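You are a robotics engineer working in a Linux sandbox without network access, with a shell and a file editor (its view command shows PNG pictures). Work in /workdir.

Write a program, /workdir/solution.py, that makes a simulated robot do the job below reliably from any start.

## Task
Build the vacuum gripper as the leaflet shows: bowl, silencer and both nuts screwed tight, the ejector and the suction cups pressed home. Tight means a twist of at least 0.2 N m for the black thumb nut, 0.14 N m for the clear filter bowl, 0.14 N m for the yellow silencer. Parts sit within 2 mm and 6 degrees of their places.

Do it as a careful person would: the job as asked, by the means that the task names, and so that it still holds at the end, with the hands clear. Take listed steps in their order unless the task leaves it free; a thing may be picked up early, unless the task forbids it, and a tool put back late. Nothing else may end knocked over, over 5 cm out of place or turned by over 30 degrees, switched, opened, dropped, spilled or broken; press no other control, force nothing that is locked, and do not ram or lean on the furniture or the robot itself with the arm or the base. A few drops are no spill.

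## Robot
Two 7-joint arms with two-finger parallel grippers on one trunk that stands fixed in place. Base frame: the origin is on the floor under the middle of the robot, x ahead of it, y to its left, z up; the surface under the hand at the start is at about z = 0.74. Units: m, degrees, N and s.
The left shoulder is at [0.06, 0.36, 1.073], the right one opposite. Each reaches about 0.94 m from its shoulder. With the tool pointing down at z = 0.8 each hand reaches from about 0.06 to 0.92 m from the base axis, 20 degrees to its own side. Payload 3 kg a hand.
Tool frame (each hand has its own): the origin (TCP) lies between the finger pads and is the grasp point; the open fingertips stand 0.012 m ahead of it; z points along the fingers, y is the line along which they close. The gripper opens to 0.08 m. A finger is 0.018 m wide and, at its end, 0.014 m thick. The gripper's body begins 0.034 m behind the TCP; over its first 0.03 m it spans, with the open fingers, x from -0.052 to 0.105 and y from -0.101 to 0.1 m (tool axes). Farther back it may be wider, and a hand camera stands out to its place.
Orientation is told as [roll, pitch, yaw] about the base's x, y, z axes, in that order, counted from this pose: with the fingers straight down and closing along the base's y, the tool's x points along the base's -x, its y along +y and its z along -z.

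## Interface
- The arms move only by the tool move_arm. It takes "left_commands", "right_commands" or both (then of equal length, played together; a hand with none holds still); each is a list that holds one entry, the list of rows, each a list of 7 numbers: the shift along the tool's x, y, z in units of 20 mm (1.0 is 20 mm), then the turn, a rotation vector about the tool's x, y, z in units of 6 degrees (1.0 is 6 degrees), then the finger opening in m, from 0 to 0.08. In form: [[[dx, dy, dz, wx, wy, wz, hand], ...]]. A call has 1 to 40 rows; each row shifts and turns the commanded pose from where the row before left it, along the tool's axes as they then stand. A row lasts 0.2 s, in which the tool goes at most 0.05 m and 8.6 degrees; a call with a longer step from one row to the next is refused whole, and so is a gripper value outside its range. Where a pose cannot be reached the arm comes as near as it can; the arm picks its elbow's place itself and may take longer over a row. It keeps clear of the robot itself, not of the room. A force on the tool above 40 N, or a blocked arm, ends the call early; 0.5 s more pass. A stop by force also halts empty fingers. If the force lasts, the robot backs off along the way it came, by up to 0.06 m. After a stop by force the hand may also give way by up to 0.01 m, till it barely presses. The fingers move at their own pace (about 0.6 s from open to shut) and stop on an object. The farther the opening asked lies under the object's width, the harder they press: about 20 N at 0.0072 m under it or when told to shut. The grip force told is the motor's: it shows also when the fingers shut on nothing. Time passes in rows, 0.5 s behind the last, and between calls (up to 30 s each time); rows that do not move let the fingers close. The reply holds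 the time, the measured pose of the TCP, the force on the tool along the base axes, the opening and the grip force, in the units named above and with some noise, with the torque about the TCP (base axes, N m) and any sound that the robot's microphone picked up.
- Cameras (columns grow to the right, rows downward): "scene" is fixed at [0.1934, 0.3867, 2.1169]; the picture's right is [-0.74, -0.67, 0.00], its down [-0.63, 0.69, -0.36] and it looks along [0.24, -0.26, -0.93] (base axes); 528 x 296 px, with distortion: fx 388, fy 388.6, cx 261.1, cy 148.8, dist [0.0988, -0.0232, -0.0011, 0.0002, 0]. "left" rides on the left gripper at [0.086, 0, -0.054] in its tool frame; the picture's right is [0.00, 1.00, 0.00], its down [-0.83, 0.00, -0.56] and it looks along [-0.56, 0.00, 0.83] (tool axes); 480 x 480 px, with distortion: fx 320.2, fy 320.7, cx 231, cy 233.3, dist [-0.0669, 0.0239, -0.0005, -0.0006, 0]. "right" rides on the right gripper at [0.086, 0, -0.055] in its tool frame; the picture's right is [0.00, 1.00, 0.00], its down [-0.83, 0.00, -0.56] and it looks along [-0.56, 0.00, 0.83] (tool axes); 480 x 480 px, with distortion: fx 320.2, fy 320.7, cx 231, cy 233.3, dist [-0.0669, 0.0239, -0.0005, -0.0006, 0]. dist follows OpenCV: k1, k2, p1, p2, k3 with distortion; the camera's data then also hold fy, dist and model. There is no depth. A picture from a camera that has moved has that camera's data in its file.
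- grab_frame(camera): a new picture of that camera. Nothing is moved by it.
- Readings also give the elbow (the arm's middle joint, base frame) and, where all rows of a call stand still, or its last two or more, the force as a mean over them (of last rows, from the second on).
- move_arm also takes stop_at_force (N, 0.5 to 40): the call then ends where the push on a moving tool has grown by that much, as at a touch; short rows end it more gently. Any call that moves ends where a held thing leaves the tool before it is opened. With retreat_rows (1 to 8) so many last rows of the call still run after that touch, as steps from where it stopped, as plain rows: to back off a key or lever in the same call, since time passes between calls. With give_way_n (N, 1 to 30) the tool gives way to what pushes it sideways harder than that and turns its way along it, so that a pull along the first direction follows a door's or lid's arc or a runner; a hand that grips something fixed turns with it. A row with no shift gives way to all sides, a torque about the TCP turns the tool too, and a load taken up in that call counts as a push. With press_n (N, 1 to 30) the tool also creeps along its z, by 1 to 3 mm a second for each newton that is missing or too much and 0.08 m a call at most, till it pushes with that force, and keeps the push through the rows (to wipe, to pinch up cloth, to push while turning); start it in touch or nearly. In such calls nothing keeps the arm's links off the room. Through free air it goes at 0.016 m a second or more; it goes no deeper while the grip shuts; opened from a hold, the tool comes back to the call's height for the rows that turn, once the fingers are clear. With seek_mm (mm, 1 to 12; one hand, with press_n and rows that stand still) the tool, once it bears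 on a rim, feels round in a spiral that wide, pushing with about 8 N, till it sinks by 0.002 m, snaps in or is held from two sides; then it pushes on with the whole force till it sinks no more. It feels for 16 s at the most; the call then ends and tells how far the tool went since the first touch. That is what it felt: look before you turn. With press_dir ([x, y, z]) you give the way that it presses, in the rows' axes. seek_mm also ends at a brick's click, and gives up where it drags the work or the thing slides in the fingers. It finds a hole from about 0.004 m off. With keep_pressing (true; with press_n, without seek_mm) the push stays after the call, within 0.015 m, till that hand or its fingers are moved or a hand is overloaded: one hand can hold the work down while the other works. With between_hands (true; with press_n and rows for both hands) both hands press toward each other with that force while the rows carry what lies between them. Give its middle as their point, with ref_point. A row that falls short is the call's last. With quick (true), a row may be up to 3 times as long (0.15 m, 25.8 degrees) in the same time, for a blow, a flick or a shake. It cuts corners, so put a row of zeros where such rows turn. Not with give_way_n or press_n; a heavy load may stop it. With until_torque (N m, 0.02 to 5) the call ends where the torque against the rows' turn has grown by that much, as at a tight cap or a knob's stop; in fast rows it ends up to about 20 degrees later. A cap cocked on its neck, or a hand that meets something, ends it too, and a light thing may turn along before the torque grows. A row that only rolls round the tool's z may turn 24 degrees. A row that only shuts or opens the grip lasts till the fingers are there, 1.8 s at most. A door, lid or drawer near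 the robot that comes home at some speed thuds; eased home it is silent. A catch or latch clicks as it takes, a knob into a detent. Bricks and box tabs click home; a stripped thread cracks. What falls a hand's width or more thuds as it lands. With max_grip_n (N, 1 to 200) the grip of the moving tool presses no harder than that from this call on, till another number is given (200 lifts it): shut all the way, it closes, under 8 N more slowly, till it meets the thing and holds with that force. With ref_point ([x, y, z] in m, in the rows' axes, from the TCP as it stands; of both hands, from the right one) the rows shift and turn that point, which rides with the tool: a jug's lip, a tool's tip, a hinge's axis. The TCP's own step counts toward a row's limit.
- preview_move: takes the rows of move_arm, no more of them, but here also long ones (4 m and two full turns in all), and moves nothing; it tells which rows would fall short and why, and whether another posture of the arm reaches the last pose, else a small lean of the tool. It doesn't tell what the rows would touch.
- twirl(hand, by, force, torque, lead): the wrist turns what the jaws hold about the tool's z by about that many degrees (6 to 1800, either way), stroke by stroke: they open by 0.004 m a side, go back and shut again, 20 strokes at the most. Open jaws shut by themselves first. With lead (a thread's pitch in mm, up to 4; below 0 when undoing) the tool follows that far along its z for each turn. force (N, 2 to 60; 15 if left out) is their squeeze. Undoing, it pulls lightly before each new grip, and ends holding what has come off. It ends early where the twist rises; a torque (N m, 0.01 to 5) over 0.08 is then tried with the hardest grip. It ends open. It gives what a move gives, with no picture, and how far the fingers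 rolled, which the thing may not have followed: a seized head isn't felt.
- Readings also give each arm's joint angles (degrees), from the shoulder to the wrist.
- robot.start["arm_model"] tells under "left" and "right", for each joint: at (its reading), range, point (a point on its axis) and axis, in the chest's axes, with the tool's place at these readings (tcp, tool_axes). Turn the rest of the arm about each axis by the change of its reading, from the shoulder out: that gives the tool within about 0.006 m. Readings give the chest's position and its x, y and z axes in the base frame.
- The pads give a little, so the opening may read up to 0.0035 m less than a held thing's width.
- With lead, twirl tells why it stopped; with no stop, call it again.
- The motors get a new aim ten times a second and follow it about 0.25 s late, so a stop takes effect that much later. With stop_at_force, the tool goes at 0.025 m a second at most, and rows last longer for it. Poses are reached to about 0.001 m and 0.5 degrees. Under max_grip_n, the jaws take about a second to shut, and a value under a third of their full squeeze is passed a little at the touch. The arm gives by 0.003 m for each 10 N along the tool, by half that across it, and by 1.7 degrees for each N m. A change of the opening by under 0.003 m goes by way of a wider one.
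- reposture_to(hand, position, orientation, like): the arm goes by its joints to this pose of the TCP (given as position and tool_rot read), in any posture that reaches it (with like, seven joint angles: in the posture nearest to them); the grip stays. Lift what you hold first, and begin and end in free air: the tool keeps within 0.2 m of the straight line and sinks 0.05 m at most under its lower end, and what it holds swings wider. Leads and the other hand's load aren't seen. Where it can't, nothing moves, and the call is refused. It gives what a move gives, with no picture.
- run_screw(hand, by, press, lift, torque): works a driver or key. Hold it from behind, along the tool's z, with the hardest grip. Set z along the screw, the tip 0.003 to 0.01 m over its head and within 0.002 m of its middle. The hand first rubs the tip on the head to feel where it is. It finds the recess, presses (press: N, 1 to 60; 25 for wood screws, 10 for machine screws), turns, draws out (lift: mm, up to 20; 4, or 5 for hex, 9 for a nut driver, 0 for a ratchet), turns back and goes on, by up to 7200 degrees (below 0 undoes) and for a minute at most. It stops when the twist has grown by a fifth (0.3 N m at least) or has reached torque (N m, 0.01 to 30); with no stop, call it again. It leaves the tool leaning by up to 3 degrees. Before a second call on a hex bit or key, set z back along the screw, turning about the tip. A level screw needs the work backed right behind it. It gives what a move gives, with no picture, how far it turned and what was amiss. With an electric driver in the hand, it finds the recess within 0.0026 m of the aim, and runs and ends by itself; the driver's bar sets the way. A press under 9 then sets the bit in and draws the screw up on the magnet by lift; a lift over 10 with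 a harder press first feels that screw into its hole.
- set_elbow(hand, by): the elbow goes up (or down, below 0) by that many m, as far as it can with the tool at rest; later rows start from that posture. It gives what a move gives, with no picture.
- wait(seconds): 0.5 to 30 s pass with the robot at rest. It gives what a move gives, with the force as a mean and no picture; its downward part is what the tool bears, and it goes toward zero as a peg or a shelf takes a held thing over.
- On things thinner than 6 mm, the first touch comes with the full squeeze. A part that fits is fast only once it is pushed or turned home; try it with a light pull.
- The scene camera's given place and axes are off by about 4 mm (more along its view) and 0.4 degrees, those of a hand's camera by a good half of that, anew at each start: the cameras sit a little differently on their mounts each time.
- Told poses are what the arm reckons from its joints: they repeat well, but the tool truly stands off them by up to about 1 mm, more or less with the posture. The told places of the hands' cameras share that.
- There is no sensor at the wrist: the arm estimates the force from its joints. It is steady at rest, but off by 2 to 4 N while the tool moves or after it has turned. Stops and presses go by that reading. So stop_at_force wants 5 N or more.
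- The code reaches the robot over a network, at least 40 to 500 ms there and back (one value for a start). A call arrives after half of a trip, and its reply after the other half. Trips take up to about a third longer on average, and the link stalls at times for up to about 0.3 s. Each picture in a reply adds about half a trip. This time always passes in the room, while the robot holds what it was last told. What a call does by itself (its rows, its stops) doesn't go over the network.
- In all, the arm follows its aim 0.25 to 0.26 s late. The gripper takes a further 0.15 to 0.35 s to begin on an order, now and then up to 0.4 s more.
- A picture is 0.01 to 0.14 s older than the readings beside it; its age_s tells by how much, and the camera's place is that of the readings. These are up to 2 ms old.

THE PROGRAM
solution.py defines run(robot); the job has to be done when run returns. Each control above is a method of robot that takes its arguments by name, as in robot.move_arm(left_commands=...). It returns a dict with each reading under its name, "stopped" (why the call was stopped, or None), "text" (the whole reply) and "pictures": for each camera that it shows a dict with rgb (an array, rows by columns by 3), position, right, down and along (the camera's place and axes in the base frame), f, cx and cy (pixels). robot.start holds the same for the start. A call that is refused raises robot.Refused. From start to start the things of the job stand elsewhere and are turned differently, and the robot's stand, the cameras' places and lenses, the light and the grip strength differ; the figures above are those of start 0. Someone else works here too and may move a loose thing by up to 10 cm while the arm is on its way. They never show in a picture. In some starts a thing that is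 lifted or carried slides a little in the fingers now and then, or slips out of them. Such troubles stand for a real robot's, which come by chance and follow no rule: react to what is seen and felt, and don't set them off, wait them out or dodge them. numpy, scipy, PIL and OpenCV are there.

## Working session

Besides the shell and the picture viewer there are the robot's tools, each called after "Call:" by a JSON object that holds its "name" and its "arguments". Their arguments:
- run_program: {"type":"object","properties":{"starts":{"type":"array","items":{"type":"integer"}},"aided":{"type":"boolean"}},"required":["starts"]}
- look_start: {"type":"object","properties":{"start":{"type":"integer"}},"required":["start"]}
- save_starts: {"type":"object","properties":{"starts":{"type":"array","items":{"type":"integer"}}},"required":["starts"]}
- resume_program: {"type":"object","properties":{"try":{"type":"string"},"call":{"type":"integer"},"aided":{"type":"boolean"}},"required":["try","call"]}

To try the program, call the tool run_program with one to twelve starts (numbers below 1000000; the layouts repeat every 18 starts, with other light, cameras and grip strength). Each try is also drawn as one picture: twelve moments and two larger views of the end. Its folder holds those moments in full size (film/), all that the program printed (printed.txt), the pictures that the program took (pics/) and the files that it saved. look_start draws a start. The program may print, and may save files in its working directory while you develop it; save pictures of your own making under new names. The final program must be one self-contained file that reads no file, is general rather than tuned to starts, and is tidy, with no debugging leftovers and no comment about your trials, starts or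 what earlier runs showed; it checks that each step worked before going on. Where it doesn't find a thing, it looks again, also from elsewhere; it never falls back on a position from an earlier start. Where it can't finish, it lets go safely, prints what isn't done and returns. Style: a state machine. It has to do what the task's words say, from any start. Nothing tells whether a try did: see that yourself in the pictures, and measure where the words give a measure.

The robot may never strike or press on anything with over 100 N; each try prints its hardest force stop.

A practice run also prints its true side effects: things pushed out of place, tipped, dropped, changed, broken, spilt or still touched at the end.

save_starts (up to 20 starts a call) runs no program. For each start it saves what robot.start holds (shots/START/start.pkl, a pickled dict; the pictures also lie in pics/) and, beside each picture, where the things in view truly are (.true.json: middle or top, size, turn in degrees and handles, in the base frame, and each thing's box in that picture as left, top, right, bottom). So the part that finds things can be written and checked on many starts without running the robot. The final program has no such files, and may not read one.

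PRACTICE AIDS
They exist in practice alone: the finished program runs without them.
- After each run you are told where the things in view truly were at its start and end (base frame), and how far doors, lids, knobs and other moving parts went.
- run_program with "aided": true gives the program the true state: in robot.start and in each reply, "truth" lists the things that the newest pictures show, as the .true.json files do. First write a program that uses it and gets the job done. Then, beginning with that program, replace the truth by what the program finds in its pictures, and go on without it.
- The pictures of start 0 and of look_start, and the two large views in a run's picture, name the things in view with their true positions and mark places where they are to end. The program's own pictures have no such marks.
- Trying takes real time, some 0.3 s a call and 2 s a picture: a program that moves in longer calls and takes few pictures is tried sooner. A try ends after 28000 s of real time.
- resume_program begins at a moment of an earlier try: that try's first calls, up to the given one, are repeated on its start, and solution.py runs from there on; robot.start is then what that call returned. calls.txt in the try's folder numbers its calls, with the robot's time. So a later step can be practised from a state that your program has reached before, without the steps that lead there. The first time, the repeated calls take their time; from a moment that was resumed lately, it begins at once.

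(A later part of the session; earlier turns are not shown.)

```bash
cd /workdir && cat dev/cl.sh; for x in "79 212 218" "79 715 721" "79 753 759" "83 437 443" "85 399 405" "85 519 525"; do set -- $x; echo "-- $x"; awk -v a=$2 -v b=$3 '$1>=a && $1<=b+5' runs/029_start$1/calls.log | sed -E 's/^([0-9]+) [0-9.]+ (\w+) move (.) n([0-9]+) [^[]*at/\1 \3 /; s/ F\[[^]]*\] Tz[-0-9.]*//; s/ j\[[^]]*\]//; s/body.*//; s/stopped in row ([0-9]+)[^|]*/ST\1/' | tail -8 | cut -c1-150; done
```

```text
# cl.sh run from to : compact call log
awk -v a=$2 -v b=$3 '$1>=a && $1<=b' runs/$1/calls.log | sed -E "s/ j\[[^]]*\]//; s/\{'stops so far[^}]*\}//; s/stopped in row ([0-9]+) \([a-z ]*\): (.{0,40})[^|]*/ST\1 \2 /; s/'stop_at_force'/saf/; s/'max_grip_n'/mg/; s/ move / /; s/ +/ /g; s/part-tcp//; s/the force on the tool //" | cut -c1-${4:-200}
-- 79 212 218
216 l [476.  427.7  22.2] rot[0.2, -23.8, -74.9] w41.1 g0   | part-tcp[  0.   -2.7 -14.2] foot 0 yaw -78 tilt 180 
217 l [476.1 427.9  17. ] rot[0.2, -23.8, -74.9] w41.1 g0   | part-tcp[-0.1 -2.9 -9. ] foot 0 yaw -78 tilt 180 
218 l [476.1 427.8  16.9] rot[0.2, -23.8, -74.9] w24.0 g29   | part-tcp[-0.1 -2.8 -8.9] foot 0 yaw -78 tilt 180 
219 l [386.4 277.6  58.7] rot[0.6, 48.2, -33.4] w23.7 g29   | part-tcp[-6.4  4.4 -5.7] foot 38 yaw -43 tilt 108 
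220 l [385.6 277.4  25.6] rot[0.6, 48.2, -33.5] w23.7 g29   | part-tcp[-6.6  4.6 -5.6] foot 5 yaw -43 tilt 108 
221 l [385.8 277.1  19.6] rot[0.6, 48.3, -33.5] w23.7 g29   | part-tcp[-6.8  4.9 -5.6] foot -1 yaw -43 tilt 108 
222 l [385.9 277.   19.7] rot[0.6, 48.2, -33.5] w40.8 g0   | part-tcp[ 1.1  8.  -7.7] foot -5 yaw -129 tilt 90 
223 l [385.8 277.3  58. ] rot[0.6, 48.1, -33.5] w40.8 g0   | part-tcp[  4.2  11.7 -45. ] foot -5 yaw -129 tilt 90 
-- 79 715 721
719 l [502.3 259.   37.4] rot[0.1, -10.0, -15.1] w41.7 g0   | part-tcp[ 21.7 -16.  -25.4] foot -3 yaw -17 tilt 90 
720 l [502.2 258.9  32.3] rot[0.1, -10.0, -15.1] w41.7 g0   | part-tcp[ 21.8 -15.9 -20.3] foot -3 yaw -17 tilt 90 
721 l [502.1 258.9  32.3] rot[0.1, -10.0, -15.1] w25.5 g28   | part-tcp[ 21.9 -15.9 -20.3] foot -3 yaw -18 tilt 90 
722 l [440.  280.5  73.1] rot[0.1, -10.2, -0.2] w25.5 g28   | part-tcp[ 84.  -37.5 -61.1] foot -3 yaw -19 tilt 90 
723 l [440.4 281.1  39.2] rot[0.2, -10.3, -0.2] w25.5 g28   | part-tcp[ 83.6 -38.1 -27.2] foot -3 yaw -19 tilt 90 
724 l [440.7 280.4  32.2] rot[0.2, -10.2, -0.2] w25.5 g28   | part-tcp[ 83.3 -37.4 -20.2] foot -3 yaw -19 tilt 90 
725 l [440.6 280.4  32.2] rot[0.2, -10.2, -0.1] w41.4 g0   | part-tcp[ 83.4 -37.4 -20.2] foot -3 yaw -19 tilt 90 
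726 l [440.1 280.7  72.1] rot[0.2, -10.2, -0.1] w41.4 g0   | part-tcp[ 83.9 -37.7 -60.1] foot -3 yaw -19 tilt 90 
-- 79 753 759
757 l [524.7 245.5  20.4] rot[-0.4, 0.1, -108.2] w40.5 g0   | part-tcp[-0.7 -2.5 -8.4] foot -3 yaw -19 tilt 90 
758 l [524.7 245.4  15.6] rot[-0.3, 0.1, -108.2] w40.5 g0   | part-tcp[-0.7 -2.4 -3.6] foot -3 yaw -19 tilt 90 
759 l [524.7 245.4  15.6] rot[-0.3, 0.1, -108.2] w23.4 g29   | part-tcp[-0.7 -2.4 -3.6] foot -3 yaw -19 tilt 90 
760 l [600.3 242.   54.9] rot[-0.1, 0.3, -93.0] w23.4 g30   | part-tcp[-0.3 -3.  -3.9] foot 36 yaw -4 tilt 90 
761 l [599.4 242.8  21.2] rot[-0.1, 0.2, -92.5] w23.4 g30   | part-tcp[-0.4 -2.8 -3.2] foot 3 yaw -3 tilt 90 
762 l [599.7 242.5  15.5] rot[-0.1, 0.2, -92.5] w23.4 g29   | part-tcp[-0.7 -2.5 -3.5] foot -3 yaw -3 tilt 90 
763 l [599.6 242.6  15.5] rot[-0.1, 0.2, -92.5] w40.5 g0   | part-tcp[ 7.4 -2.6 -3.5] foot -3 yaw -3 tilt 90 
764 l [599.4 242.6  54.2] rot[-0.1, 0.2, -92.5] w40.5 g0   | part-tcp[  7.6  -2.6 -42.2] foot -3 yaw -3 tilt 90 
-- 83 437 443
441 l [494.1 437.6  21.7] rot[-0.2, -23.9, -30.2] w40.7 g0   | part-tcp[  0.9   0.4 -13.7] foot 0 yaw 59 tilt 180 
442 l [493.9 438.   16.2] rot[-0.2, -23.9, -30.1] w40.7 g0   | part-tcp[ 1.1  0.  -8.2] foot 0 yaw 59 tilt 180 
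443 l [493.9 438.   16.2] rot[-0.2, -23.9, -30.1] w24.1 g30   | part-tcp[ 1.1 -1.  -8.2] foot 0 yaw 59 tilt 180 
444 l [485.9 382.8  57.8] rot[-0.1, 47.9, 22.4] w24.1 g30   | part-tcp[-6.9 -2.8 -3.8] foot 39 yaw 112 tilt 108 
445 l [486.  383.   23.9] rot[0.0, 47.9, 22.4] w24.1 g30   | part-tcp[-7.  -3.  -3.9] foot 6 yaw 112 tilt 108 
446 l [486.6 383.3  17.9] rot[0.1, 47.9, 22.4] w24.1 g29  ST5| part-tcp[-7.6 -2.3 -3.9] foot 0 yaw 112 tilt 108 
447 l [486.6 383.3  17.9] rot[0.1, 47.9, 22.4] w40.0 g0   | part-tcp[-18.6  -6.3  -9.9] foot 0 yaw 109 tilt 180 
448 l [485.9 383.3  58.1] rot[0.0, 47.9, 22.4] w40.0 g0   | part-tcp[-17.9  -6.3 -50.1] foot 0 yaw 109 tilt 180 
-- 85 399 405
403 l [603.7 294.5  21.7] rot[-0.1, -23.9, -74.7] w40.7 g0   | part-tcp[  0.3  -3.5 -13.7] foot 0 yaw 25 tilt 180 
404 l [603.7 294.7  16.8] rot[-0.1, -23.8, -74.7] w40.7 g0   | part-tcp[ 0.3 -3.7 -8.8] foot 0 yaw 25 tilt 180 
405 l [603.8 294.   16.8] rot[-0.1, -23.8, -74.7] w23.7 g26   | part-tcp[ 1.2 -2.  -8.8] foot 0 yaw 25 tilt 180 
406 l [621.3 313.1  58.9] rot[0.0, 48.0, -83.8] w23.7 g26   | part-tcp[-0.3  6.9 -4.9] foot 38 yaw 9 tilt 108 
407 l [621.  313.9  25.1] rot[-0.1, 48.0, -83.9] w23.7 g25   | part-tcp[-1.   7.1 -5.1] foot 4 yaw 9 tilt 108 
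408 l [621.2 313.7  18.8] rot[0.0, 48.0, -83.9] w23.7 g26   | part-tcp[-0.2  6.3 -4.8] foot -2 yaw 9 tilt 108 
409 l [621.2 313.6  18.8] rot[0.0, 48.0, -83.9] w40.7 g0   | part-tcp[-6.2 -7.6 -7.8] foot -8 yaw -26 tilt 48 
410 l [621.2 314.   58.5] rot[-0.1, 48.0, -83.9] w40.7 g0   | part-tcp[ -5.2  -8.  -47.5] foot -8 yaw -22 tilt 50 
-- 85 519 525
523 l [639.6 302.6  21. ] rot[0.1, -23.9, -65.4] w40.0 g0   | part-tcp[ 1.4 -5.6 -8. ] foot -4 yaw -156 tilt 90 
524 l [640.1 302.4  16.2] rot[0.1, -23.9, -65.5] w40.0 g0   | part-tcp[ 0.9 -5.4 -3.2] foot -4 yaw -156 tilt 90 
525 l [640.  302.3  16.1] rot[0.1, -23.9, -65.5] w23.8 g27   | part-tcp[ 2.  -4.3 -3.1] foot -3 yaw -156 tilt 90 
526 l [661.5 319.3  56.5] rot[0.2, 48.0, -63.4] w23.9 g27   | part-tcp[-0.5  0.7 -5.5] foot 38 yaw -135 tilt 18 
527 l [661.4 319.   23.2] rot[0.1, 48.0, -63.5] w23.9 g27   | part-tcp[-0.4  1.  -5.2] foot 5 yaw -135 tilt 18 
528 l [661.3 318.9  16.5] rot[0.1, 48.0, -63.5] w23.8 g27   | part-tcp[-0.3  1.1 -5.5] foot -2 yaw -135 tilt 18 
529 l [661.4 318.9  16.5] rot[0.1, 48.0, -63.5] w40.7 g0   | part-tcp[ 1.6 -3.9 -8.5] foot 0 yaw -134 tilt 0 
530 l [661.1 319.7  56.3] rot[0.0, 48.0, -63.5] w40.7 g0   | part-tcp[  1.9  -4.7 -48.3] foot 0 yaw -134 tilt 0 
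```

```bash
cd /workdir; ls; wc -l src/*.py; cat dev/build.sh; awk 'length>120{print FILENAME": "FNR": "length}' src/*.py
```

```text
__pycache__
dev
pics
runs
shots
solution.py
src
start0
view
   99 src/a_geom.py
  183 src/b1_things.py
  373 src/b2_vision.py
  182 src/c_arm.py
  261 src/d_bench.py
  427 src/e_job.py
 1525 total
# usage: build.sh "extra python"   (no argument: the final program)
cd /workdir; cat src/a_geom.py src/b1_things.py src/b2_vision.py src/c_arm.py src/d_bench.py src/e_job.py > solution.py
if [ -n "$1" ]; then cat dev/wrap.py >> solution.py; echo "$1" >> solution.py; fi
python -m py_compile solution.py; wc -l solution.py
```

```bash
cd /workdir; cat src/a_geom.py src/b1_things.py
```

```text
"""Builds the vacuum gripper of the leaflet with two arms.

Lengths are in mm and angles in degrees. Places are in the base frame, but with z = 0 on the table.
"""
from collections import Counter
from contextlib import suppress
from dataclasses import dataclass, replace
from functools import cache, cached_property, partial
from itertools import product

import cv2
import numpy as np
from scipy import ndimage
from scipy.spatial import ConvexHull
from scipy.spatial.transform import Rotation

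TABLE_HEIGHT = 740.0
UP = np.array([0.0, 0.0, 1.0])


# ---------------------------------------------------------------- geometry

def vec(*values):
    return np.array(values, float)


def from_base(position):
    return 1000 * np.asarray(position, float) - TABLE_HEIGHT * UP


def to_base(place):
    return [float(value) for value in (place + TABLE_HEIGHT * UP) / 1000]


def heading(yaw):
    return vec(np.cos(np.radians(yaw)), np.sin(np.radians(yaw)), 0)


def bearing(direction):
    return np.degrees(np.arctan2(direction[1], direction[0]))


def wrap(angle, middle=0.0, period=360.0):
    return (angle - middle + period / 2) % period - period / 2 + middle


def apart(a, b):
    """Distance seen from above."""
    return np.linalg.norm(np.subtract(a[..., :2], b[..., :2]), axis=-1)


def box_distance(points, low, high):
    return np.linalg.norm(np.maximum(0, np.maximum(np.subtract(low, points), points - high)), axis=-1)


@dataclass(frozen=True, eq=False)
class Pose:
    """A frame whose z is up until it is rolled about x, tilted about y and turned about the vertical.

    A hand's frame sits at the TCP: x away from the camera, y along the jaws, z toward the wrist.
    A thing's frame sits in the middle of its foot, with x along its length.
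    """
    at: np.ndarray
    yaw: float = 0.0
    tilt: float = 0.0
    roll: float = 0.0

    @cached_property
    def axes(self):
        return Rotation.from_euler("xyz", (self.roll, self.tilt, self.yaw), degrees=True).as_matrix()

    def place(self, local):
        return self.at + np.asarray(local, float) @ self.axes.T

    def local(self, points):
        return (points - self.at) @ self.axes

    def shifted(self, by):
        return replace(self, at=self.at + by)

    def at_height(self, z):
        return replace(self, at=vec(*self.at[:2], z))

    def turned(self, by):
        return replace(self, yaw=self.yaw + by)

    def toward(self, other, share):
        return Pose(self.at + share * (other.at - self.at), self.yaw + share * (other.yaw - self.yaw),
                    self.tilt + share * (other.tilt - self.tilt))

    def carrying(self, hold):
        """Pose of a thing that sits at `hold` in this hand."""
        return Pose(self.place(hold.at), self.yaw, self.tilt + hold.tilt)

    def hand_for(self, hold):
        """Pose of the hand that has this thing at `hold`."""
        hand = Pose(self.at, self.yaw, self.tilt - hold.tilt)
        return hand.shifted(-hand.axes @ hold.at)

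# ---------------------------------------------------------------- things

class Solid:
    """A convex piece of a thing or a flat mark on it. Without a colour, its outline is not looked for."""

    def __init__(self, colour, corners):
        self.colour, self.corners = colour, np.array(corners, float)
        self.flat = np.ptp(self.corners, axis=0).min() == 0
        if not self.flat:
            self.planes = np.unique(ConvexHull(self.corners).equations.round(6), axis=0)

    def hides(self, eye, points):
        """Whether the lines of sight to these points pass through the piece."""
        outside = self.planes[:, :3] @ eye + self.planes[:, 3] + 0.15
        slope = (points - eye) @ self.planes[:, :3].T + 1e-9
        crossing = -outside / slope
        return np.where(slope < 0, crossing, 0).max(axis=1) < np.where(slope > 0, crossing, 1).min(axis=1)

    @cached_property
    def surface(self):
        """Points all over it, a few mm apart."""
        points = [self.corners]
        for triangle in () if self.flat else self.corners[ConvexHull(self.corners).simplices]:
            count = int(np.ptp(triangle, axis=0).max() / 7) + 1
            i, j = np.triu_indices(count + 1)
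            points.append(np.c_[i, j - i, count - j] @ triangle / count)
        points = np.vstack(points)
        return points[np.unique(points // 4, axis=0, return_index=True)[1]]


def drum(colour, *profile, x=0.0, y=0.0, sides=24):
    """A round piece, from pairs of radius and height."""
    rim = np.array([heading(360 * i / sides) for i in range(sides)])
    return Solid(colour, np.vstack([radius * rim + (x, y, z) for radius, z in profile]))


def brick(colour, xs, ys, zs):
    return Solid(colour, list(product(xs, ys, zs)))


class Kind:
    """The shape of a thing, standing the way up that the leaflet shows."""
    floor = 0.0             # height of what it rests on

    def __init__(self, name, solids, width=0.0, grip=0.0, period=0, lies=(), marked=0):
        self.name, self.solids, self.colour = name, solids, solids[0].colour
        self.width = width      # between the jaws
        self.grip = grip        # height at which the pads' middle takes it
        self.period = period    # turn after which it looks the same; 0 if it is round
        self.lies = lies        # tilts at which it comes to rest when it topples
        self.marked = marked    # 1 if its upper half has dark marks, -1 if its lower half has
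        self.corners = np.vstack([solid.corners for solid in solids])
        self.height = self.corners[:, 2].max()
        self.top = solids[0].corners[:, 2].max()
        self.span = np.ptp(self.corners, axis=0).max()

    def stances(self, length):
        """Yaws and tilts in which it may be found, given the direction in which it looks longest."""
        turns = range(0, 360, 180 if self.height > 3 * self.width else 45)
        return ([(length + turn, 0) for turn in range(0, max(1, self.period), 180)]
                + [(length + turn, tilt) for tilt in self.lies for turn in (turns if tilt < 180 else (0,))])

    def resting(self, middle, yaw=0.0, tilt=0.0):
        """Its pose on the table, with its middle over a given place."""
        yaw = yaw if self.period or tilt % 180 else 0.0
        axes = Pose(middle, yaw, tilt).axes
        foot = middle - axes[:, 2] * self.height / 2
        return Pose(foot, yaw, tilt).at_height(-(self.corners @ axes[2]).min())


class Lump(Kind):
    """A stray part of which little more is known than where the fingers can take it."""

    def __init__(self, kind, width, grip, floor):
        super().__init__(kind.name, [drum(None, (kind.span / 2, 0), (kind.span / 2, kind.height))], width, grip, 180)
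        self.floor = floor


PORT, STUD, FITTING = 24.0, 76.0, 58.0      # from the middle of the body or bar
BLOCK = 30.0                                # height of the body's top face
BOTH = (-1, 1)

BODY = Kind("body", [
    brick("pale", (-60, 60), (-48, 48), (5.8,)),
    brick("pale", (-92, 92), (-20, 20), (30,)),
    drum("red", (17.4, 30), x=PORT),
    drum("pale", (13.6, 30), x=PORT),
    *(drum("black", (3.1, 5.8), x=48 * s, y=38 * t) for s in BOTH for t in BOTH),
    brick(None, (-60, 60), (-48, 48), (0, 5.8)),
    brick(None, (-92, 92), (-20, 20), (6, 30)),
    *(brick(None, (s * x, s * (x + 6)), (-20.5, 20.5), (29, 35)) for s in BOTH for x in (60, 86.5)),
    *(drum(None, (10, 30), (10, 38), x=s * PORT) for s in BOTH),
    *(drum(None, (3, 30), (3, 53), x=s * STUD, sides=6) for s in BOTH)], width=40, grip=18, period=360)
FILTER = Kind("filter element", [drum("pale", (5.2, 0), (5.9, 1), (5.9, 47), (5.2, 48))],
              width=12, grip=40, lies=(90,))
BOWL = Kind("filter bowl", [drum("pale", (13.5, 0), (12.9, 34), (11.3, 36))], width=26, grip=28, lies=(90,))
EJECTOR = Kind("ejector", [drum("red", (5, 0), (5.8, 1), (5.8, 47), (5, 48))],
               width=12, grip=40, lies=(90,), marked=-1)
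SILENCER = Kind("silencer", [drum("yellow", (13.4, 0), (12.9, 44), (11.2, 46))],
                width=26, grip=36, lies=(90,), marked=1)
BAR = Kind("cross bar", [
    brick("red", (-70, 70), (-10, 10), (0, 9.7)),
    *(drum(None, (8, 10), (8, 17), x=s * FITTING, sides=12) for s in BOTH),
    *(drum(None, (4, 17), (4, 27), x=s * FITTING, sides=12) for s in BOTH)], width=20, grip=11, period=180)
NUT = Kind("thumb nut", [
    drum("black", (12.3, 7.5), (12.3, 16)),
    drum("black", (6.4, 0), (6.4, 7.5))], width=24.5, grip=11, lies=(90, 180))
CUP = Kind("suction cup", [
    drum("blue", (8, 17), (15.1, 23), (15.1, 23.7)),
    drum("blue", (8, 10), (13.3, 13.4), (8, 17)),
    drum("blue", (7.9, 0), (7.9, 10))], width=28, grip=13, lies=(69, 180))
STAND = Kind("stand", [brick("black", (-48, 48), (-25, 25), (0, 18))], period=180)
SHADE = Kind("shade under the body's ends", [brick(None, (60 * s, 106 * s), (-25, 25), (0, 13)) for s in BOTH])
WALL = Kind("wall", [brick(None, (200, 1000), (-1, 0), (0, 400))])
LEAFLET = Kind("leaflet", [Solid("pale", [(x, 210 * s, z) for x, z in ((0, 0), (135, 265), (195, 0)) for s in BOTH])])


@dataclass(eq=False)
class Thing:
    kind: Kind
    pose: Pose

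    @property
    def middle(self):
        return self.pose.place(UP * self.kind.height / 2)

    @property
    def surface(self):
        return self.pose.place(np.vstack([solid.surface for solid in self.kind.solids]))

    def hides(self, eye, points):
        eye, points = self.pose.local(eye), self.pose.local(points)
        return np.any([solid.hides(eye, points) for solid in self.kind.solids if not solid.flat], axis=0)

    def settled(self):
        """The same thing, exactly on the table."""
        return Thing(self.kind, self.kind.resting(self.middle, self.pose.yaw, self.pose.tilt))

    def offset(self, other):
        """How far its foot or its top is from that of another thing of its kind."""
        ends = np.outer((0, self.kind.height), UP)
        return np.linalg.norm(self.pose.place(ends) - other.pose.place(ends), axis=1).max()

    def leeway(self, shift, turn):
        """The freedom that it has on the table, in x, y, z, yaw and tilt."""
        if self.kind.period:
            return shift, shift, 0.8, turn, 0
        return shift, shift, 0.3, 15 if self.pose.tilt % 180 else 0, 0


@dataclass(frozen=True)
class Step:
    """A step of the leaflet: a part, its place on the body and the heights of its foot on the way in."""
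    kind: Kind
    x: float
    y: float
    entry: float        # it first meets the work
    rest: float         # it has slid on as far as it goes without force
    seat: float         # it is home
    pitch: float = 0.0  # of its thread, if it has one
    swing: float = 0.0  # how far either way the fingers can turn it between its neighbours

    def on(self, work):
        """The part as it sits on the work when it is home."""
        return Thing(self.kind, Pose(work.place((self.x, self.y, self.seat)), work.yaw + 90))


STEPS = (Step(FILTER, -PORT, 0, 38, 12, 12),
         Step(BOWL, -PORT, 0, 60, 35, 30, pitch=1.6, swing=47),
         Step(EJECTOR, PORT, 0, 38, 17, 12),
         Step(SILENCER, PORT, 0, 60, 35, 30, pitch=1.6, swing=47),
         *(Step(BAR, s * STUD, 0, 53, 30, 30) for s in BOTH),
         *(Step(NUT, s * STUD, 0, 53, 46, 40, pitch=1.0, swing=59) for s in BOTH),
         *(Step(CUP, s * STUD, t * FITTING, 57, 48, 47) for s in BOTH for t in BOTH))


def assembly(steps):
    """The body with the parts of these steps on it. Pale parts hardly stand out against it."""
    parts = [step.on(Pose(vec(0, 0, 0))) for step in steps]
    added = [Solid(None if solid.colour == "pale" else solid.colour, part.pose.place(solid.corners))
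             for part in parts for solid in part.kind.solids]
    return Kind(BODY.name, BODY.solids + added, BODY.width, BODY.grip, BODY.period)
```

```bash
cd /workdir; cat src/b2_vision.py
```

```text
# ---------------------------------------------------------------- vision

def blur(image, sigma):
    return cv2.GaussianBlur(image, (0, 0), sigma)


def sample(image, pixels):
    pixels = np.float32(pixels)
    grid = pixels if pixels.ndim == 3 else pixels[None]
    values = cv2.remap(np.float32(image), grid, None, cv2.INTER_CUBIC)
    return values if pixels.ndim == 3 else values[0]


def colour_masks(rgb):
    """Sorts pixels by how they differ from the table around them, whatever the light and the cast."""
    level = np.log(blur(np.float32(rgb), 0.9) + 10)
    red, green, blue = cv2.split(level)
    tone = cv2.merge([red - green, blue - (red + green) / 2, level.max(axis=2)])
    coarse = cv2.resize(tone, None, fx=1 / 6, fy=1 / 6, interpolation=cv2.INTER_AREA)
    dull = (abs(coarse[..., 0]) < 0.3) & (coarse[..., 1] > -0.5) & (coarse[..., 2] > np.median(coarse[..., 2]) - 0.6)
    table = np.median(coarse[dull & (coarse[..., 1] <= np.percentile(coarse[dull, 1], 40))], axis=0)
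    for _ in range(3):
        bare = np.float32(dull & (np.linalg.norm((coarse - table)[..., :2], axis=2) < 0.045))
        table = (blur(coarse * bare[..., None], 5) + 0.01 * table) / (blur(bare, 5)[..., None] + 0.01)
    warm, cool, light = cv2.split(tone - cv2.resize(table, rgb.shape[1::-1]))
    masks = {"red": warm > 0.35, "blue": (cool > 0.45) & (warm < -0.35) & (light > -0.9),
             "yellow": (cool < -0.6) & (warm < 0.3)}
    masks["black"] = (light < -0.7) & ~np.any(list(masks.values()), axis=0)
    masks["pale"] = (cool > 0.06) & (cool < 0.4) & (abs(warm + 0.08) < 0.14) & ~masks["black"]
    masks["table"] = (abs(cool + 0.04) < 0.1) & (abs(warm) < 0.1) & ~masks["black"]
    return masks


def fingers(width):
    half = width / 2
    stations = ((-12, 0, 15), (5, 0, 15), (9, 8, 20), (25, 10, 28), (34, 0, 28))
    pieces = [Solid("pale", [(x, s * (half + y), z) for z, *ys in pair for y in ys for x in (-10.5, 10.5)])
              for s in BOTH for pair in zip(stations, stations[1:])]
    return Kind("fingers", [*pieces, brick("pale", (-24, 19), (-102, 102), (33, 50))])


def pads(width):
    """The outer edges of both finger pads, as the camera sees them."""
    corners = ((-8.75, 9.4, -9.7), (-8.75, 9.0, 5.0), (8.75, 7.75, 5.0))
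    return Kind("pads", [Solid("black", [(x, s * (width / 2 + y), z) for x, y, z in corners for s in BOTH])])


class View:
    """A picture of a hand camera."""

    def __init__(self, picture, hand, width, mount):
        self.hand, self.width = hand, width
        self.told_axes = np.array([picture["right"], picture["down"], picture["along"]], float).T
        self.focal = vec(picture["f"], picture.get("fy", picture["f"]))
        self.centre = vec(picture["cx"], picture["cy"])
        self.distortion = np.array(picture.get("dist", np.zeros(5)), float)
        self.eye, self.axes = self.camera(mount)
        rgb = np.asarray(picture["rgb"], np.uint8)
        self.size = vec(*rgb.shape[1::-1])
        self.masks = colour_masks(rgb)
        self.shades = blur(np.float32(cv2.cvtColor(rgb, cv2.COLOR_RGB2YCrCb)), 1.0) * np.float32((1, 2, 2))
        self.fingers = Thing(fingers(width), hand)

    def camera(self, mount):
        """Place and axes of the camera; `mount` is its place on the hand and its turn off the told axes."""
        return (self.hand.place(mount[:3]),
                self.told_axes @ Rotation.from_rotvec(mount[3:6], degrees=True).as_matrix())

    def project(self, points, mount=None):
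        eye, axes = (self.eye, self.axes) if mount is None else self.camera(mount)
        x, y, depth = np.moveaxis((points - eye) @ axes, -1, 0)
        x, y = x / np.maximum(depth, 5), y / np.maximum(depth, 5)
        k1, k2, p1, p2, k3 = self.distortion
        r = np.minimum(x * x + y * y, 2)
        gain = 1 + r * (k1 + r * (k2 + r * k3)) + 2 * (p1 * y + p2 * x)
        return np.stack([x * gain + p2 * r, y * gain + p1 * r], axis=-1) * self.focal + self.centre

    def onto(self, pixels, z):
        """Where the lines of sight through these pixels reach a height."""
        flat = ((pixels - self.centre) / self.focal).reshape(-1, 1, 2)
        flat = cv2.undistortPoints(flat, np.eye(3), self.distortion)[:, 0]
        rays = np.c_[flat, np.ones(len(flat))] @ self.axes.T
        return self.eye + rays * (z - self.eye[2]) / np.minimum(rays[:, 2:], -0.01)

    def shows(self, points, blockers=()):
        seen = np.all(abs(self.project(points) - self.size / 2) < self.size / 2 - 5, axis=1)
        for thing in blockers:
            if seen.any():
                seen[seen] = ~thing.hides(self.eye, points[seen])
        return seen

    def within(self, mask, points):
        column, row = np.clip(self.project(points).round(), 0, self.size - 1).astype(int).T
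        return mask[row, column] > 0

    def unexplained(self, colour, known):
        """The pixels of a colour that no known thing accounts for."""
        mask = np.pad(np.uint8(self.masks[colour])[1:-1, 1:-1], 1)
        for thing in (*known, self.fingers):
            for solid in (solid for solid in thing.kind.solids if solid.colour == colour or thing is self.fingers):
                hull = cv2.convexHull(np.int32(self.project(thing.pose.place(solid.corners)).round()))
                cv2.polylines(cv2.fillConvexPoly(mask, hull, 0), [hull], True, 0, 7)
        return mask


class Outline:
    """The visible outline of a thing in a view, and the edges that the picture has across it."""

    def __init__(self, view, thing, reach, blockers=()):
        self.view = view
        points, tangents, colours = self.trace(view, thing)
        hand = () if thing.kind.name == "pads" else (view.fingers,)
        seen = view.shows(thing.pose.place(points), (thing, *hand, *blockers))
        if not thing.kind.period:       # it has one colour, so no edge shows against itself
            seen &= ~thing.hides(view.eye, 2 * thing.pose.place(points) - view.eye)
        self.points, self.colours = points[seen], colours[seen]
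        self.pixels = view.project(thing.pose.place(self.points))
        along = view.project(thing.pose.place(self.points + 0.01 * tangents[seen])) - self.pixels
        self.normals = along[:, ::-1] * (1, -1) / (np.linalg.norm(along, axis=1, keepdims=True) + 1e-9)
        self.offsets = np.arange(-reach, reach + 0.1, 0.5)
        self.edges = self.inside = self.outside = np.zeros((0, len(self.offsets)), bool)
        if seen.any():
            self.read_edges(reach)

    @staticmethod
    def trace(view, thing):
        points, tangents, colours = [], [], []
        for solid in (solid for solid in thing.kind.solids if solid.colour):
            pixels = np.float32(view.project(thing.pose.place(solid.corners)))
            loop = cv2.convexHull(pixels, returnPoints=False)[:, 0]
            loop = np.append(loop, loop[0])
            run = np.append(0, np.cumsum(np.linalg.norm(np.diff(pixels[loop], axis=0), axis=1).clip(1e-3, 600)))
            steps = np.interp(np.arange(0, run[-1], 2 + run[-1] / 200), run, np.arange(len(loop)))
            first, sides = solid.corners[loop][steps.astype(int)], np.diff(solid.corners[loop], axis=0)
            tangents.append(sides[steps.astype(int)])
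            points.append(first + (steps % 1)[:, None] * tangents[-1])
            colours += [solid.colour] * len(steps)
        return np.vstack(points), np.vstack(tangents), np.array(colours)

    def read_edges(self, reach):
        offsets = np.arange(-reach - 3, reach + 3.1, 0.5)
        across = self.pixels[:, None] + offsets[:, None] * self.normals[:, None]
        shades = sample(self.view.shades, across)
        slope = np.linalg.norm(shades[:, 6:-4] - shades[:, 4:-6], axis=2)
        slope, is_peak = slope[:, 1:-1], (slope[:, 1:-1] > slope[:, :-2]) & (slope[:, 1:-1] >= slope[:, 2:])
        own = np.zeros(across.shape[:2], bool)
        for colour in set(self.colours):
            own[self.colours == colour] = sample(self.view.masks[colour], across[self.colours == colour]) > 0.5
        self.inside, self.outside = own[:, 1:-11], own[:, 12:]
        in_picture = np.all(abs(across[:, 6:-6] - self.view.size / 2) < self.view.size / 2 - 4, axis=2)
        strength = slope ** 2 / (slope ** 2 + 16) * (1 + slope / 40)
        self.edges = is_peak * in_picture * strength * np.where(self.inside, 1, 0.15) * np.where(self.outside, 0.3, 1)

    def across(self, pixels):
        """How far these pixels lie outside the traced ones."""
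        return np.sum((pixels - self.pixels) * self.normals, axis=1)

    @property
    def support(self):
        """For each point: does a patch of the thing's colour end here?"""
        return (self.edges * (self.inside & ~self.outside))[:, abs(self.offsets) <= 1.5].max(axis=1) > 0.1


def pull_onto_edges(outlines, moved, spread):
    """The change that lays the outlines on the edges; `moved(change)` tells how far it moves each point."""
    edges, offsets = np.vstack([outline.edges for outline in outlines]), outlines[0].offsets
    slopes = [100 * moved(0.01 * change) for change in np.diag(spread)]
    slopes = np.array([*slopes, np.full(len(edges), 0.1)]).T
    change = np.zeros(slopes.shape[1])
    for width in np.geomspace(offsets[-1] / 1.5, 0.8, 12):
        pull = edges * np.exp(-0.5 * ((offsets - (slopes @ change)[:, None]) / width) ** 2)
        mass = pull.sum(axis=1) + 1e-9
        weighted = slopes.T * mass / (mass + 0.5)
        change = np.linalg.solve(weighted @ slopes + 4 * np.eye(len(change)), weighted @ (pull @ offsets / mass))
    return change[:-1] * spread


def nudged(pose, change):
    return Pose(pose.at + change[:3], pose.yaw + change[3], pose.tilt + change[4])


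def fit(thing, views, spread, blockers=(), reach=12):
    """The thing, moved onto its outline in the views. `spread` is the leeway in x, y, z, yaw and tilt."""
    for reach in (reach, 4):
        outlines, pose = [Outline(view, thing, reach, blockers) for view in views], thing.pose

        def moved(change):
            return np.concatenate([o.across(o.view.project(nudged(pose, change).place(o.points))) for o in outlines])

        thing = Thing(thing.kind, nudged(pose, pull_onto_edges(outlines, moved, spread)))
    return thing


def likeness(thing, view, blockers=()):
    """The share of its outline that the picture bears out, less if little of it is in sight."""
    outline = Outline(view, thing, 2, blockers)
    return outline.support.sum() / (len(outline.points) + 8)


def calibrate(views, mount, landmark=None):
    """The camera's mount, from the hand's own pads and from a thing that all views show."""
    def shown(view):
        return [Thing(pads(view.width), view.hand)] + [landmark] * (landmark is not None)

    for reach in (8 if landmark else 24, 4):
        traced = [(thing, Outline(view, thing, reach)) for view in views for thing in shown(view)]

        def moved(change):
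            poses = [nudged(thing.pose, change[6:] * (thing is landmark)) for thing, _ in traced]
            return np.concatenate([o.across(o.view.project(pose.place(o.points), mount + change[:6]))
                                   for pose, (_, o) in zip(poses, traced)])

        turn = 0.3 if landmark else 0
        change = pull_onto_edges([o for _, o in traced], moved, (8, 8, 8, turn, turn, turn, 3, 3, 1, 2, 0))
        mount = mount + change[:6]
        landmark = landmark and Thing(landmark.kind, nudged(landmark.pose, change[6:]))
        for view in views:
            view.eye, view.axes = view.camera(mount)
    return mount


def patch(pixels):
    """Area and middle of the convex patch around these pixels."""
    moments = cv2.moments(cv2.convexHull(np.float32(pixels)))
    return moments["m00"], vec(moments["m10"], moments["m01"]) / (moments["m00"] + 1e-9)


def guesses(view, kind, contour):
    """The poses on the table in which a thing would cover about this patch."""
    area, middle = patch(contour)
    ground = view.onto(contour, 15)
    length = bearing(np.linalg.svd(ground - ground.mean(axis=0), full_matrices=False)[2][0])
    for yaw, tilt in kind.stances(length):
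        pose = kind.resting(view.onto(middle, kind.height / 2)[0], yaw, tilt)
        own_area, own_middle = patch(view.project(pose.place(kind.corners)))
        if 0.55 * own_area < area < 1.9 * own_area:
            seen, own = view.onto(np.array([middle, own_middle]), Thing(kind, pose).middle[2])
            yield Thing(kind, pose.shifted(seen - own))


def sightings(view, kind):
    """Things of this kind that one picture may show on the table, each with its likeness."""
    mask = cv2.morphologyEx(np.uint8(view.masks[kind.colour]), cv2.MORPH_OPEN, np.ones((3, 3)))
    for contour in cv2.findContours(mask, cv2.RETR_EXTERNAL, cv2.CHAIN_APPROX_NONE)[0]:
        around = cv2.drawContours(np.zeros_like(mask), [contour], 0, 1, 12) > mask
        if len(contour) < 20 or view.masks["table"][around].mean() < 0.25:
            continue
        fits = [fit(guess, [view], guess.leeway(8, 15), reach=8) for guess in guesses(view, kind, contour[:, 0])]
        scores = {thing: likeness(thing, view) for thing in fits}
        for tilt in {thing.pose.tilt for thing in fits}:
            best = max((thing for thing in fits if thing.pose.tilt == tilt), key=scores.get)
            yield scores[best], best


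def credence(thing, earlier):
    """How readily a stance is believed. A thing hardly topples without leaving its place."""
    moved = earlier and all(other.pose.tilt or apart(other.middle, thing.middle) > 10 for other in earlier)
    return 1.0 if not thing.pose.tilt else 0.95 if moved else 0.75


def find(views, kind, known, earlier):
    """Things of this kind on which the pictures agree, beside the known things and the surest first."""
    seen = [(score, thing) for view in views for score, thing in sightings(view, kind) if score > 0.45]
    tried, scores, found = [], {}, []
    for _, guess in sorted(seen, key=lambda pair: -pair[0]):
        showing = [view for view in views if view.shows(guess.middle[None], [*known, view.fingers])[0]]
        if showing and all(guess.offset(other) > 4 for other in tried):
            tried.append(guess)
            thing = fit(guess, showing, guess.leeway(4, 8), known, reach=6)
            score = sum(likeness(thing, view, known) for view in showing) / (len(showing) + 0.2)
            if score > (0.35 if kind.colour in ("pale", "black") else 0.48):
                scores[thing] = score * credence(thing, earlier)
    for thing in sorted(scores, key=scores.get, reverse=True):
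        if all(apart(other.surface, thing.middle).min() > 0.3 * kind.width for other in found):
            found.append(thing)
    return found


def clouds(views, colour, known):
    """Clusters of points that have a colour from all sides and belong to no known thing."""
    grid = np.moveaxis(np.mgrid[250:950:4, -500:620:4, 2:90:4], 0, -1)
    points = grid.reshape(-1, 3)
    full = sum(view.within(view.unexplained(colour, known), points) for view in views) >= 3
    shown = np.array([view.shows(points[full], [*known, view.fingers]) for view in views])
    coloured = [view.within(ndimage.maximum_filter(view.masks[colour], 3), points[full]) for view in views]
    full[full] = np.all(coloured | ~shown, axis=0) & (shown.sum(axis=0) >= 2)
    full = full.reshape(grid.shape[:3])
    labels, count = ndimage.label(ndimage.binary_dilation(full, iterations=2))
    return [grid[full & (labels == label + 1)] for label in range(count)]


def lumps(cloud, kind, surfaces):
    """The places and directions in which the part in this cloud can be gripped, each as a thing."""
    middle = cloud.mean(axis=0) * (1, 1, 0)
    _, (long, short), axes = np.linalg.svd((cloud - middle)[:, :2], full_matrices=False)
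    for turn, along in product((0, 80, 90, 100) if long > 1.6 * short else range(0, 180, 15), (0, -35, 35)):
        frame = Pose(middle, bearing(axes[0]) + turn)
        _, y, z = frame.local(cloud[abs(frame.local(cloud)[:, 0] - along) < 10]).T
        if len(z) > len(cloud) / 12 and np.ptp(y) < 60:
            pose = replace(frame, at=frame.place((along, y.mean(), 0)))
            floor = surfaces[(apart(surfaces, pose.at) < 6) & (surfaces[:, 2] < z.mean()), 2].max(initial=0)
            yield Thing(Lump(kind, np.ptp(y), max(z.mean() - 2, np.percentile(z, 90) - 9), floor), pose)


def ring_shows(body, view):
    """How much of the ring around the ejector's port is red, or yellow from the silencer."""
    ring = body.pose.place([(PORT, 0, BLOCK) + 15.5 * heading(angle) for angle in range(0, 360, 20)])
    return sample(view.masks["red"] | view.masks["yellow"], view.project(ring)).mean()


def right_way_round(thing, view):
    """A lying thing, turned end for end if its marks are on the wrong half."""
    kind, pose = thing.kind, thing.pose
    facing = np.array([heading(bearing(pose.local(view.eye)) + turn) for turn in range(-30, 31, 10)])
    skin = kind.width / 2 * facing + np.linspace(0.08, 0.92, 160)[:, None, None] * kind.height * UP
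    shades = sample(view.shades[..., 0], view.project(pose.place(skin)))
    lower, upper = abs(np.gradient(shades, axis=0)).reshape(2, -1).sum(axis=1)
    if kind.marked * (upper - lower) >= 0:
        return thing
    return Thing(kind, kind.resting(thing.middle, pose.yaw + 180, pose.tilt))


class Table:
    """Where the pictures show bare table, and where the leaflet and the wall stand."""
    CELL = 5.0
    CORNER = vec(100, -800, 0)

    def __init__(self, views):
        cells = self.CORNER + self.CELL * np.moveaxis(np.mgrid[:240, :340, :1], 0, -1).reshape(-1, 3)
        seen, bare = np.zeros((2, len(cells)))
        for view in views:
            shown = view.shows(cells, [view.fingers])
            seen += shown
            bare += shown & view.within(view.masks["table"], cells)
        seen, bare = seen.reshape(240, 340), bare.reshape(240, 340)
        bare = cv2.morphologyEx(np.uint8(bare > 0.2 * seen), cv2.MORPH_OPEN, np.ones((3, 3)))
        _, labels, sizes, _ = cv2.connectedComponentsWithStats(bare)
        bare = np.uint8(labels == 1 + sizes[1:, cv2.CC_STAT_AREA].argmax())
        self.bareness = np.float32(np.where(bare, 1, -np.sign(seen)))
        self.leaflet = Thing(LEAFLET, self.footprint(self.outside_leaflet, range(-30, 31)))
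        right_edge = self.CORNER[1] + self.CELL * np.flatnonzero(bare.sum(axis=0) > 10)[0]
        self.wall = Thing(WALL, Pose(vec(0, right_edge, 0)))
        top = cv2.morphologyEx(bare, cv2.MORPH_CLOSE, np.ones((35, 35)), borderValue=0)
        self.margins = self.CELL * cv2.distanceTransform(top, cv2.DIST_L2, 5)

    @staticmethod
    def outside_leaflet(x, y):
        outside = np.maximum(-x, abs(y) - 210)
        return outside * (abs(outside) < 35) * (x < 90)

    @staticmethod
    def outside_body(x, y):
        outside = np.minimum(np.maximum(abs(x) - 60, abs(y) - 48), np.maximum(abs(x) - 92, abs(y) - 20))
        return outside * (outside < 22)

    def footprint(self, outside, yaws):
        """The pose in which a shape best fits a covered patch; `outside` gives the distance from its edge."""
        around = self.CELL * np.moveaxis(np.mgrid[-55:56, -55:56, :1], 0, -1)[:, :, 0]
        best = []
        for yaw in yaws:
            x, y, _ = np.moveaxis(Pose(vec(0, 0, 0), yaw).local(around), -1, 0)
            match = cv2.filter2D(self.bareness, -1, (outside(x, y) / self.CELL).clip(-1, 1))
            cell = np.unravel_index(match.argmax(), match.shape)
            best.append((match.max(), yaw, self.CORNER + self.CELL * vec(*cell, 0)))
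        _, yaw, at = max(best)
        return Pose(at, yaw)

    def margin(self, points):
        """How far these places are from the table's edge or the leaflet."""
        cells = ((np.atleast_2d(points) - self.CORNER) / self.CELL)[:, 1::-1]
        return sample(self.margins, cells)
```

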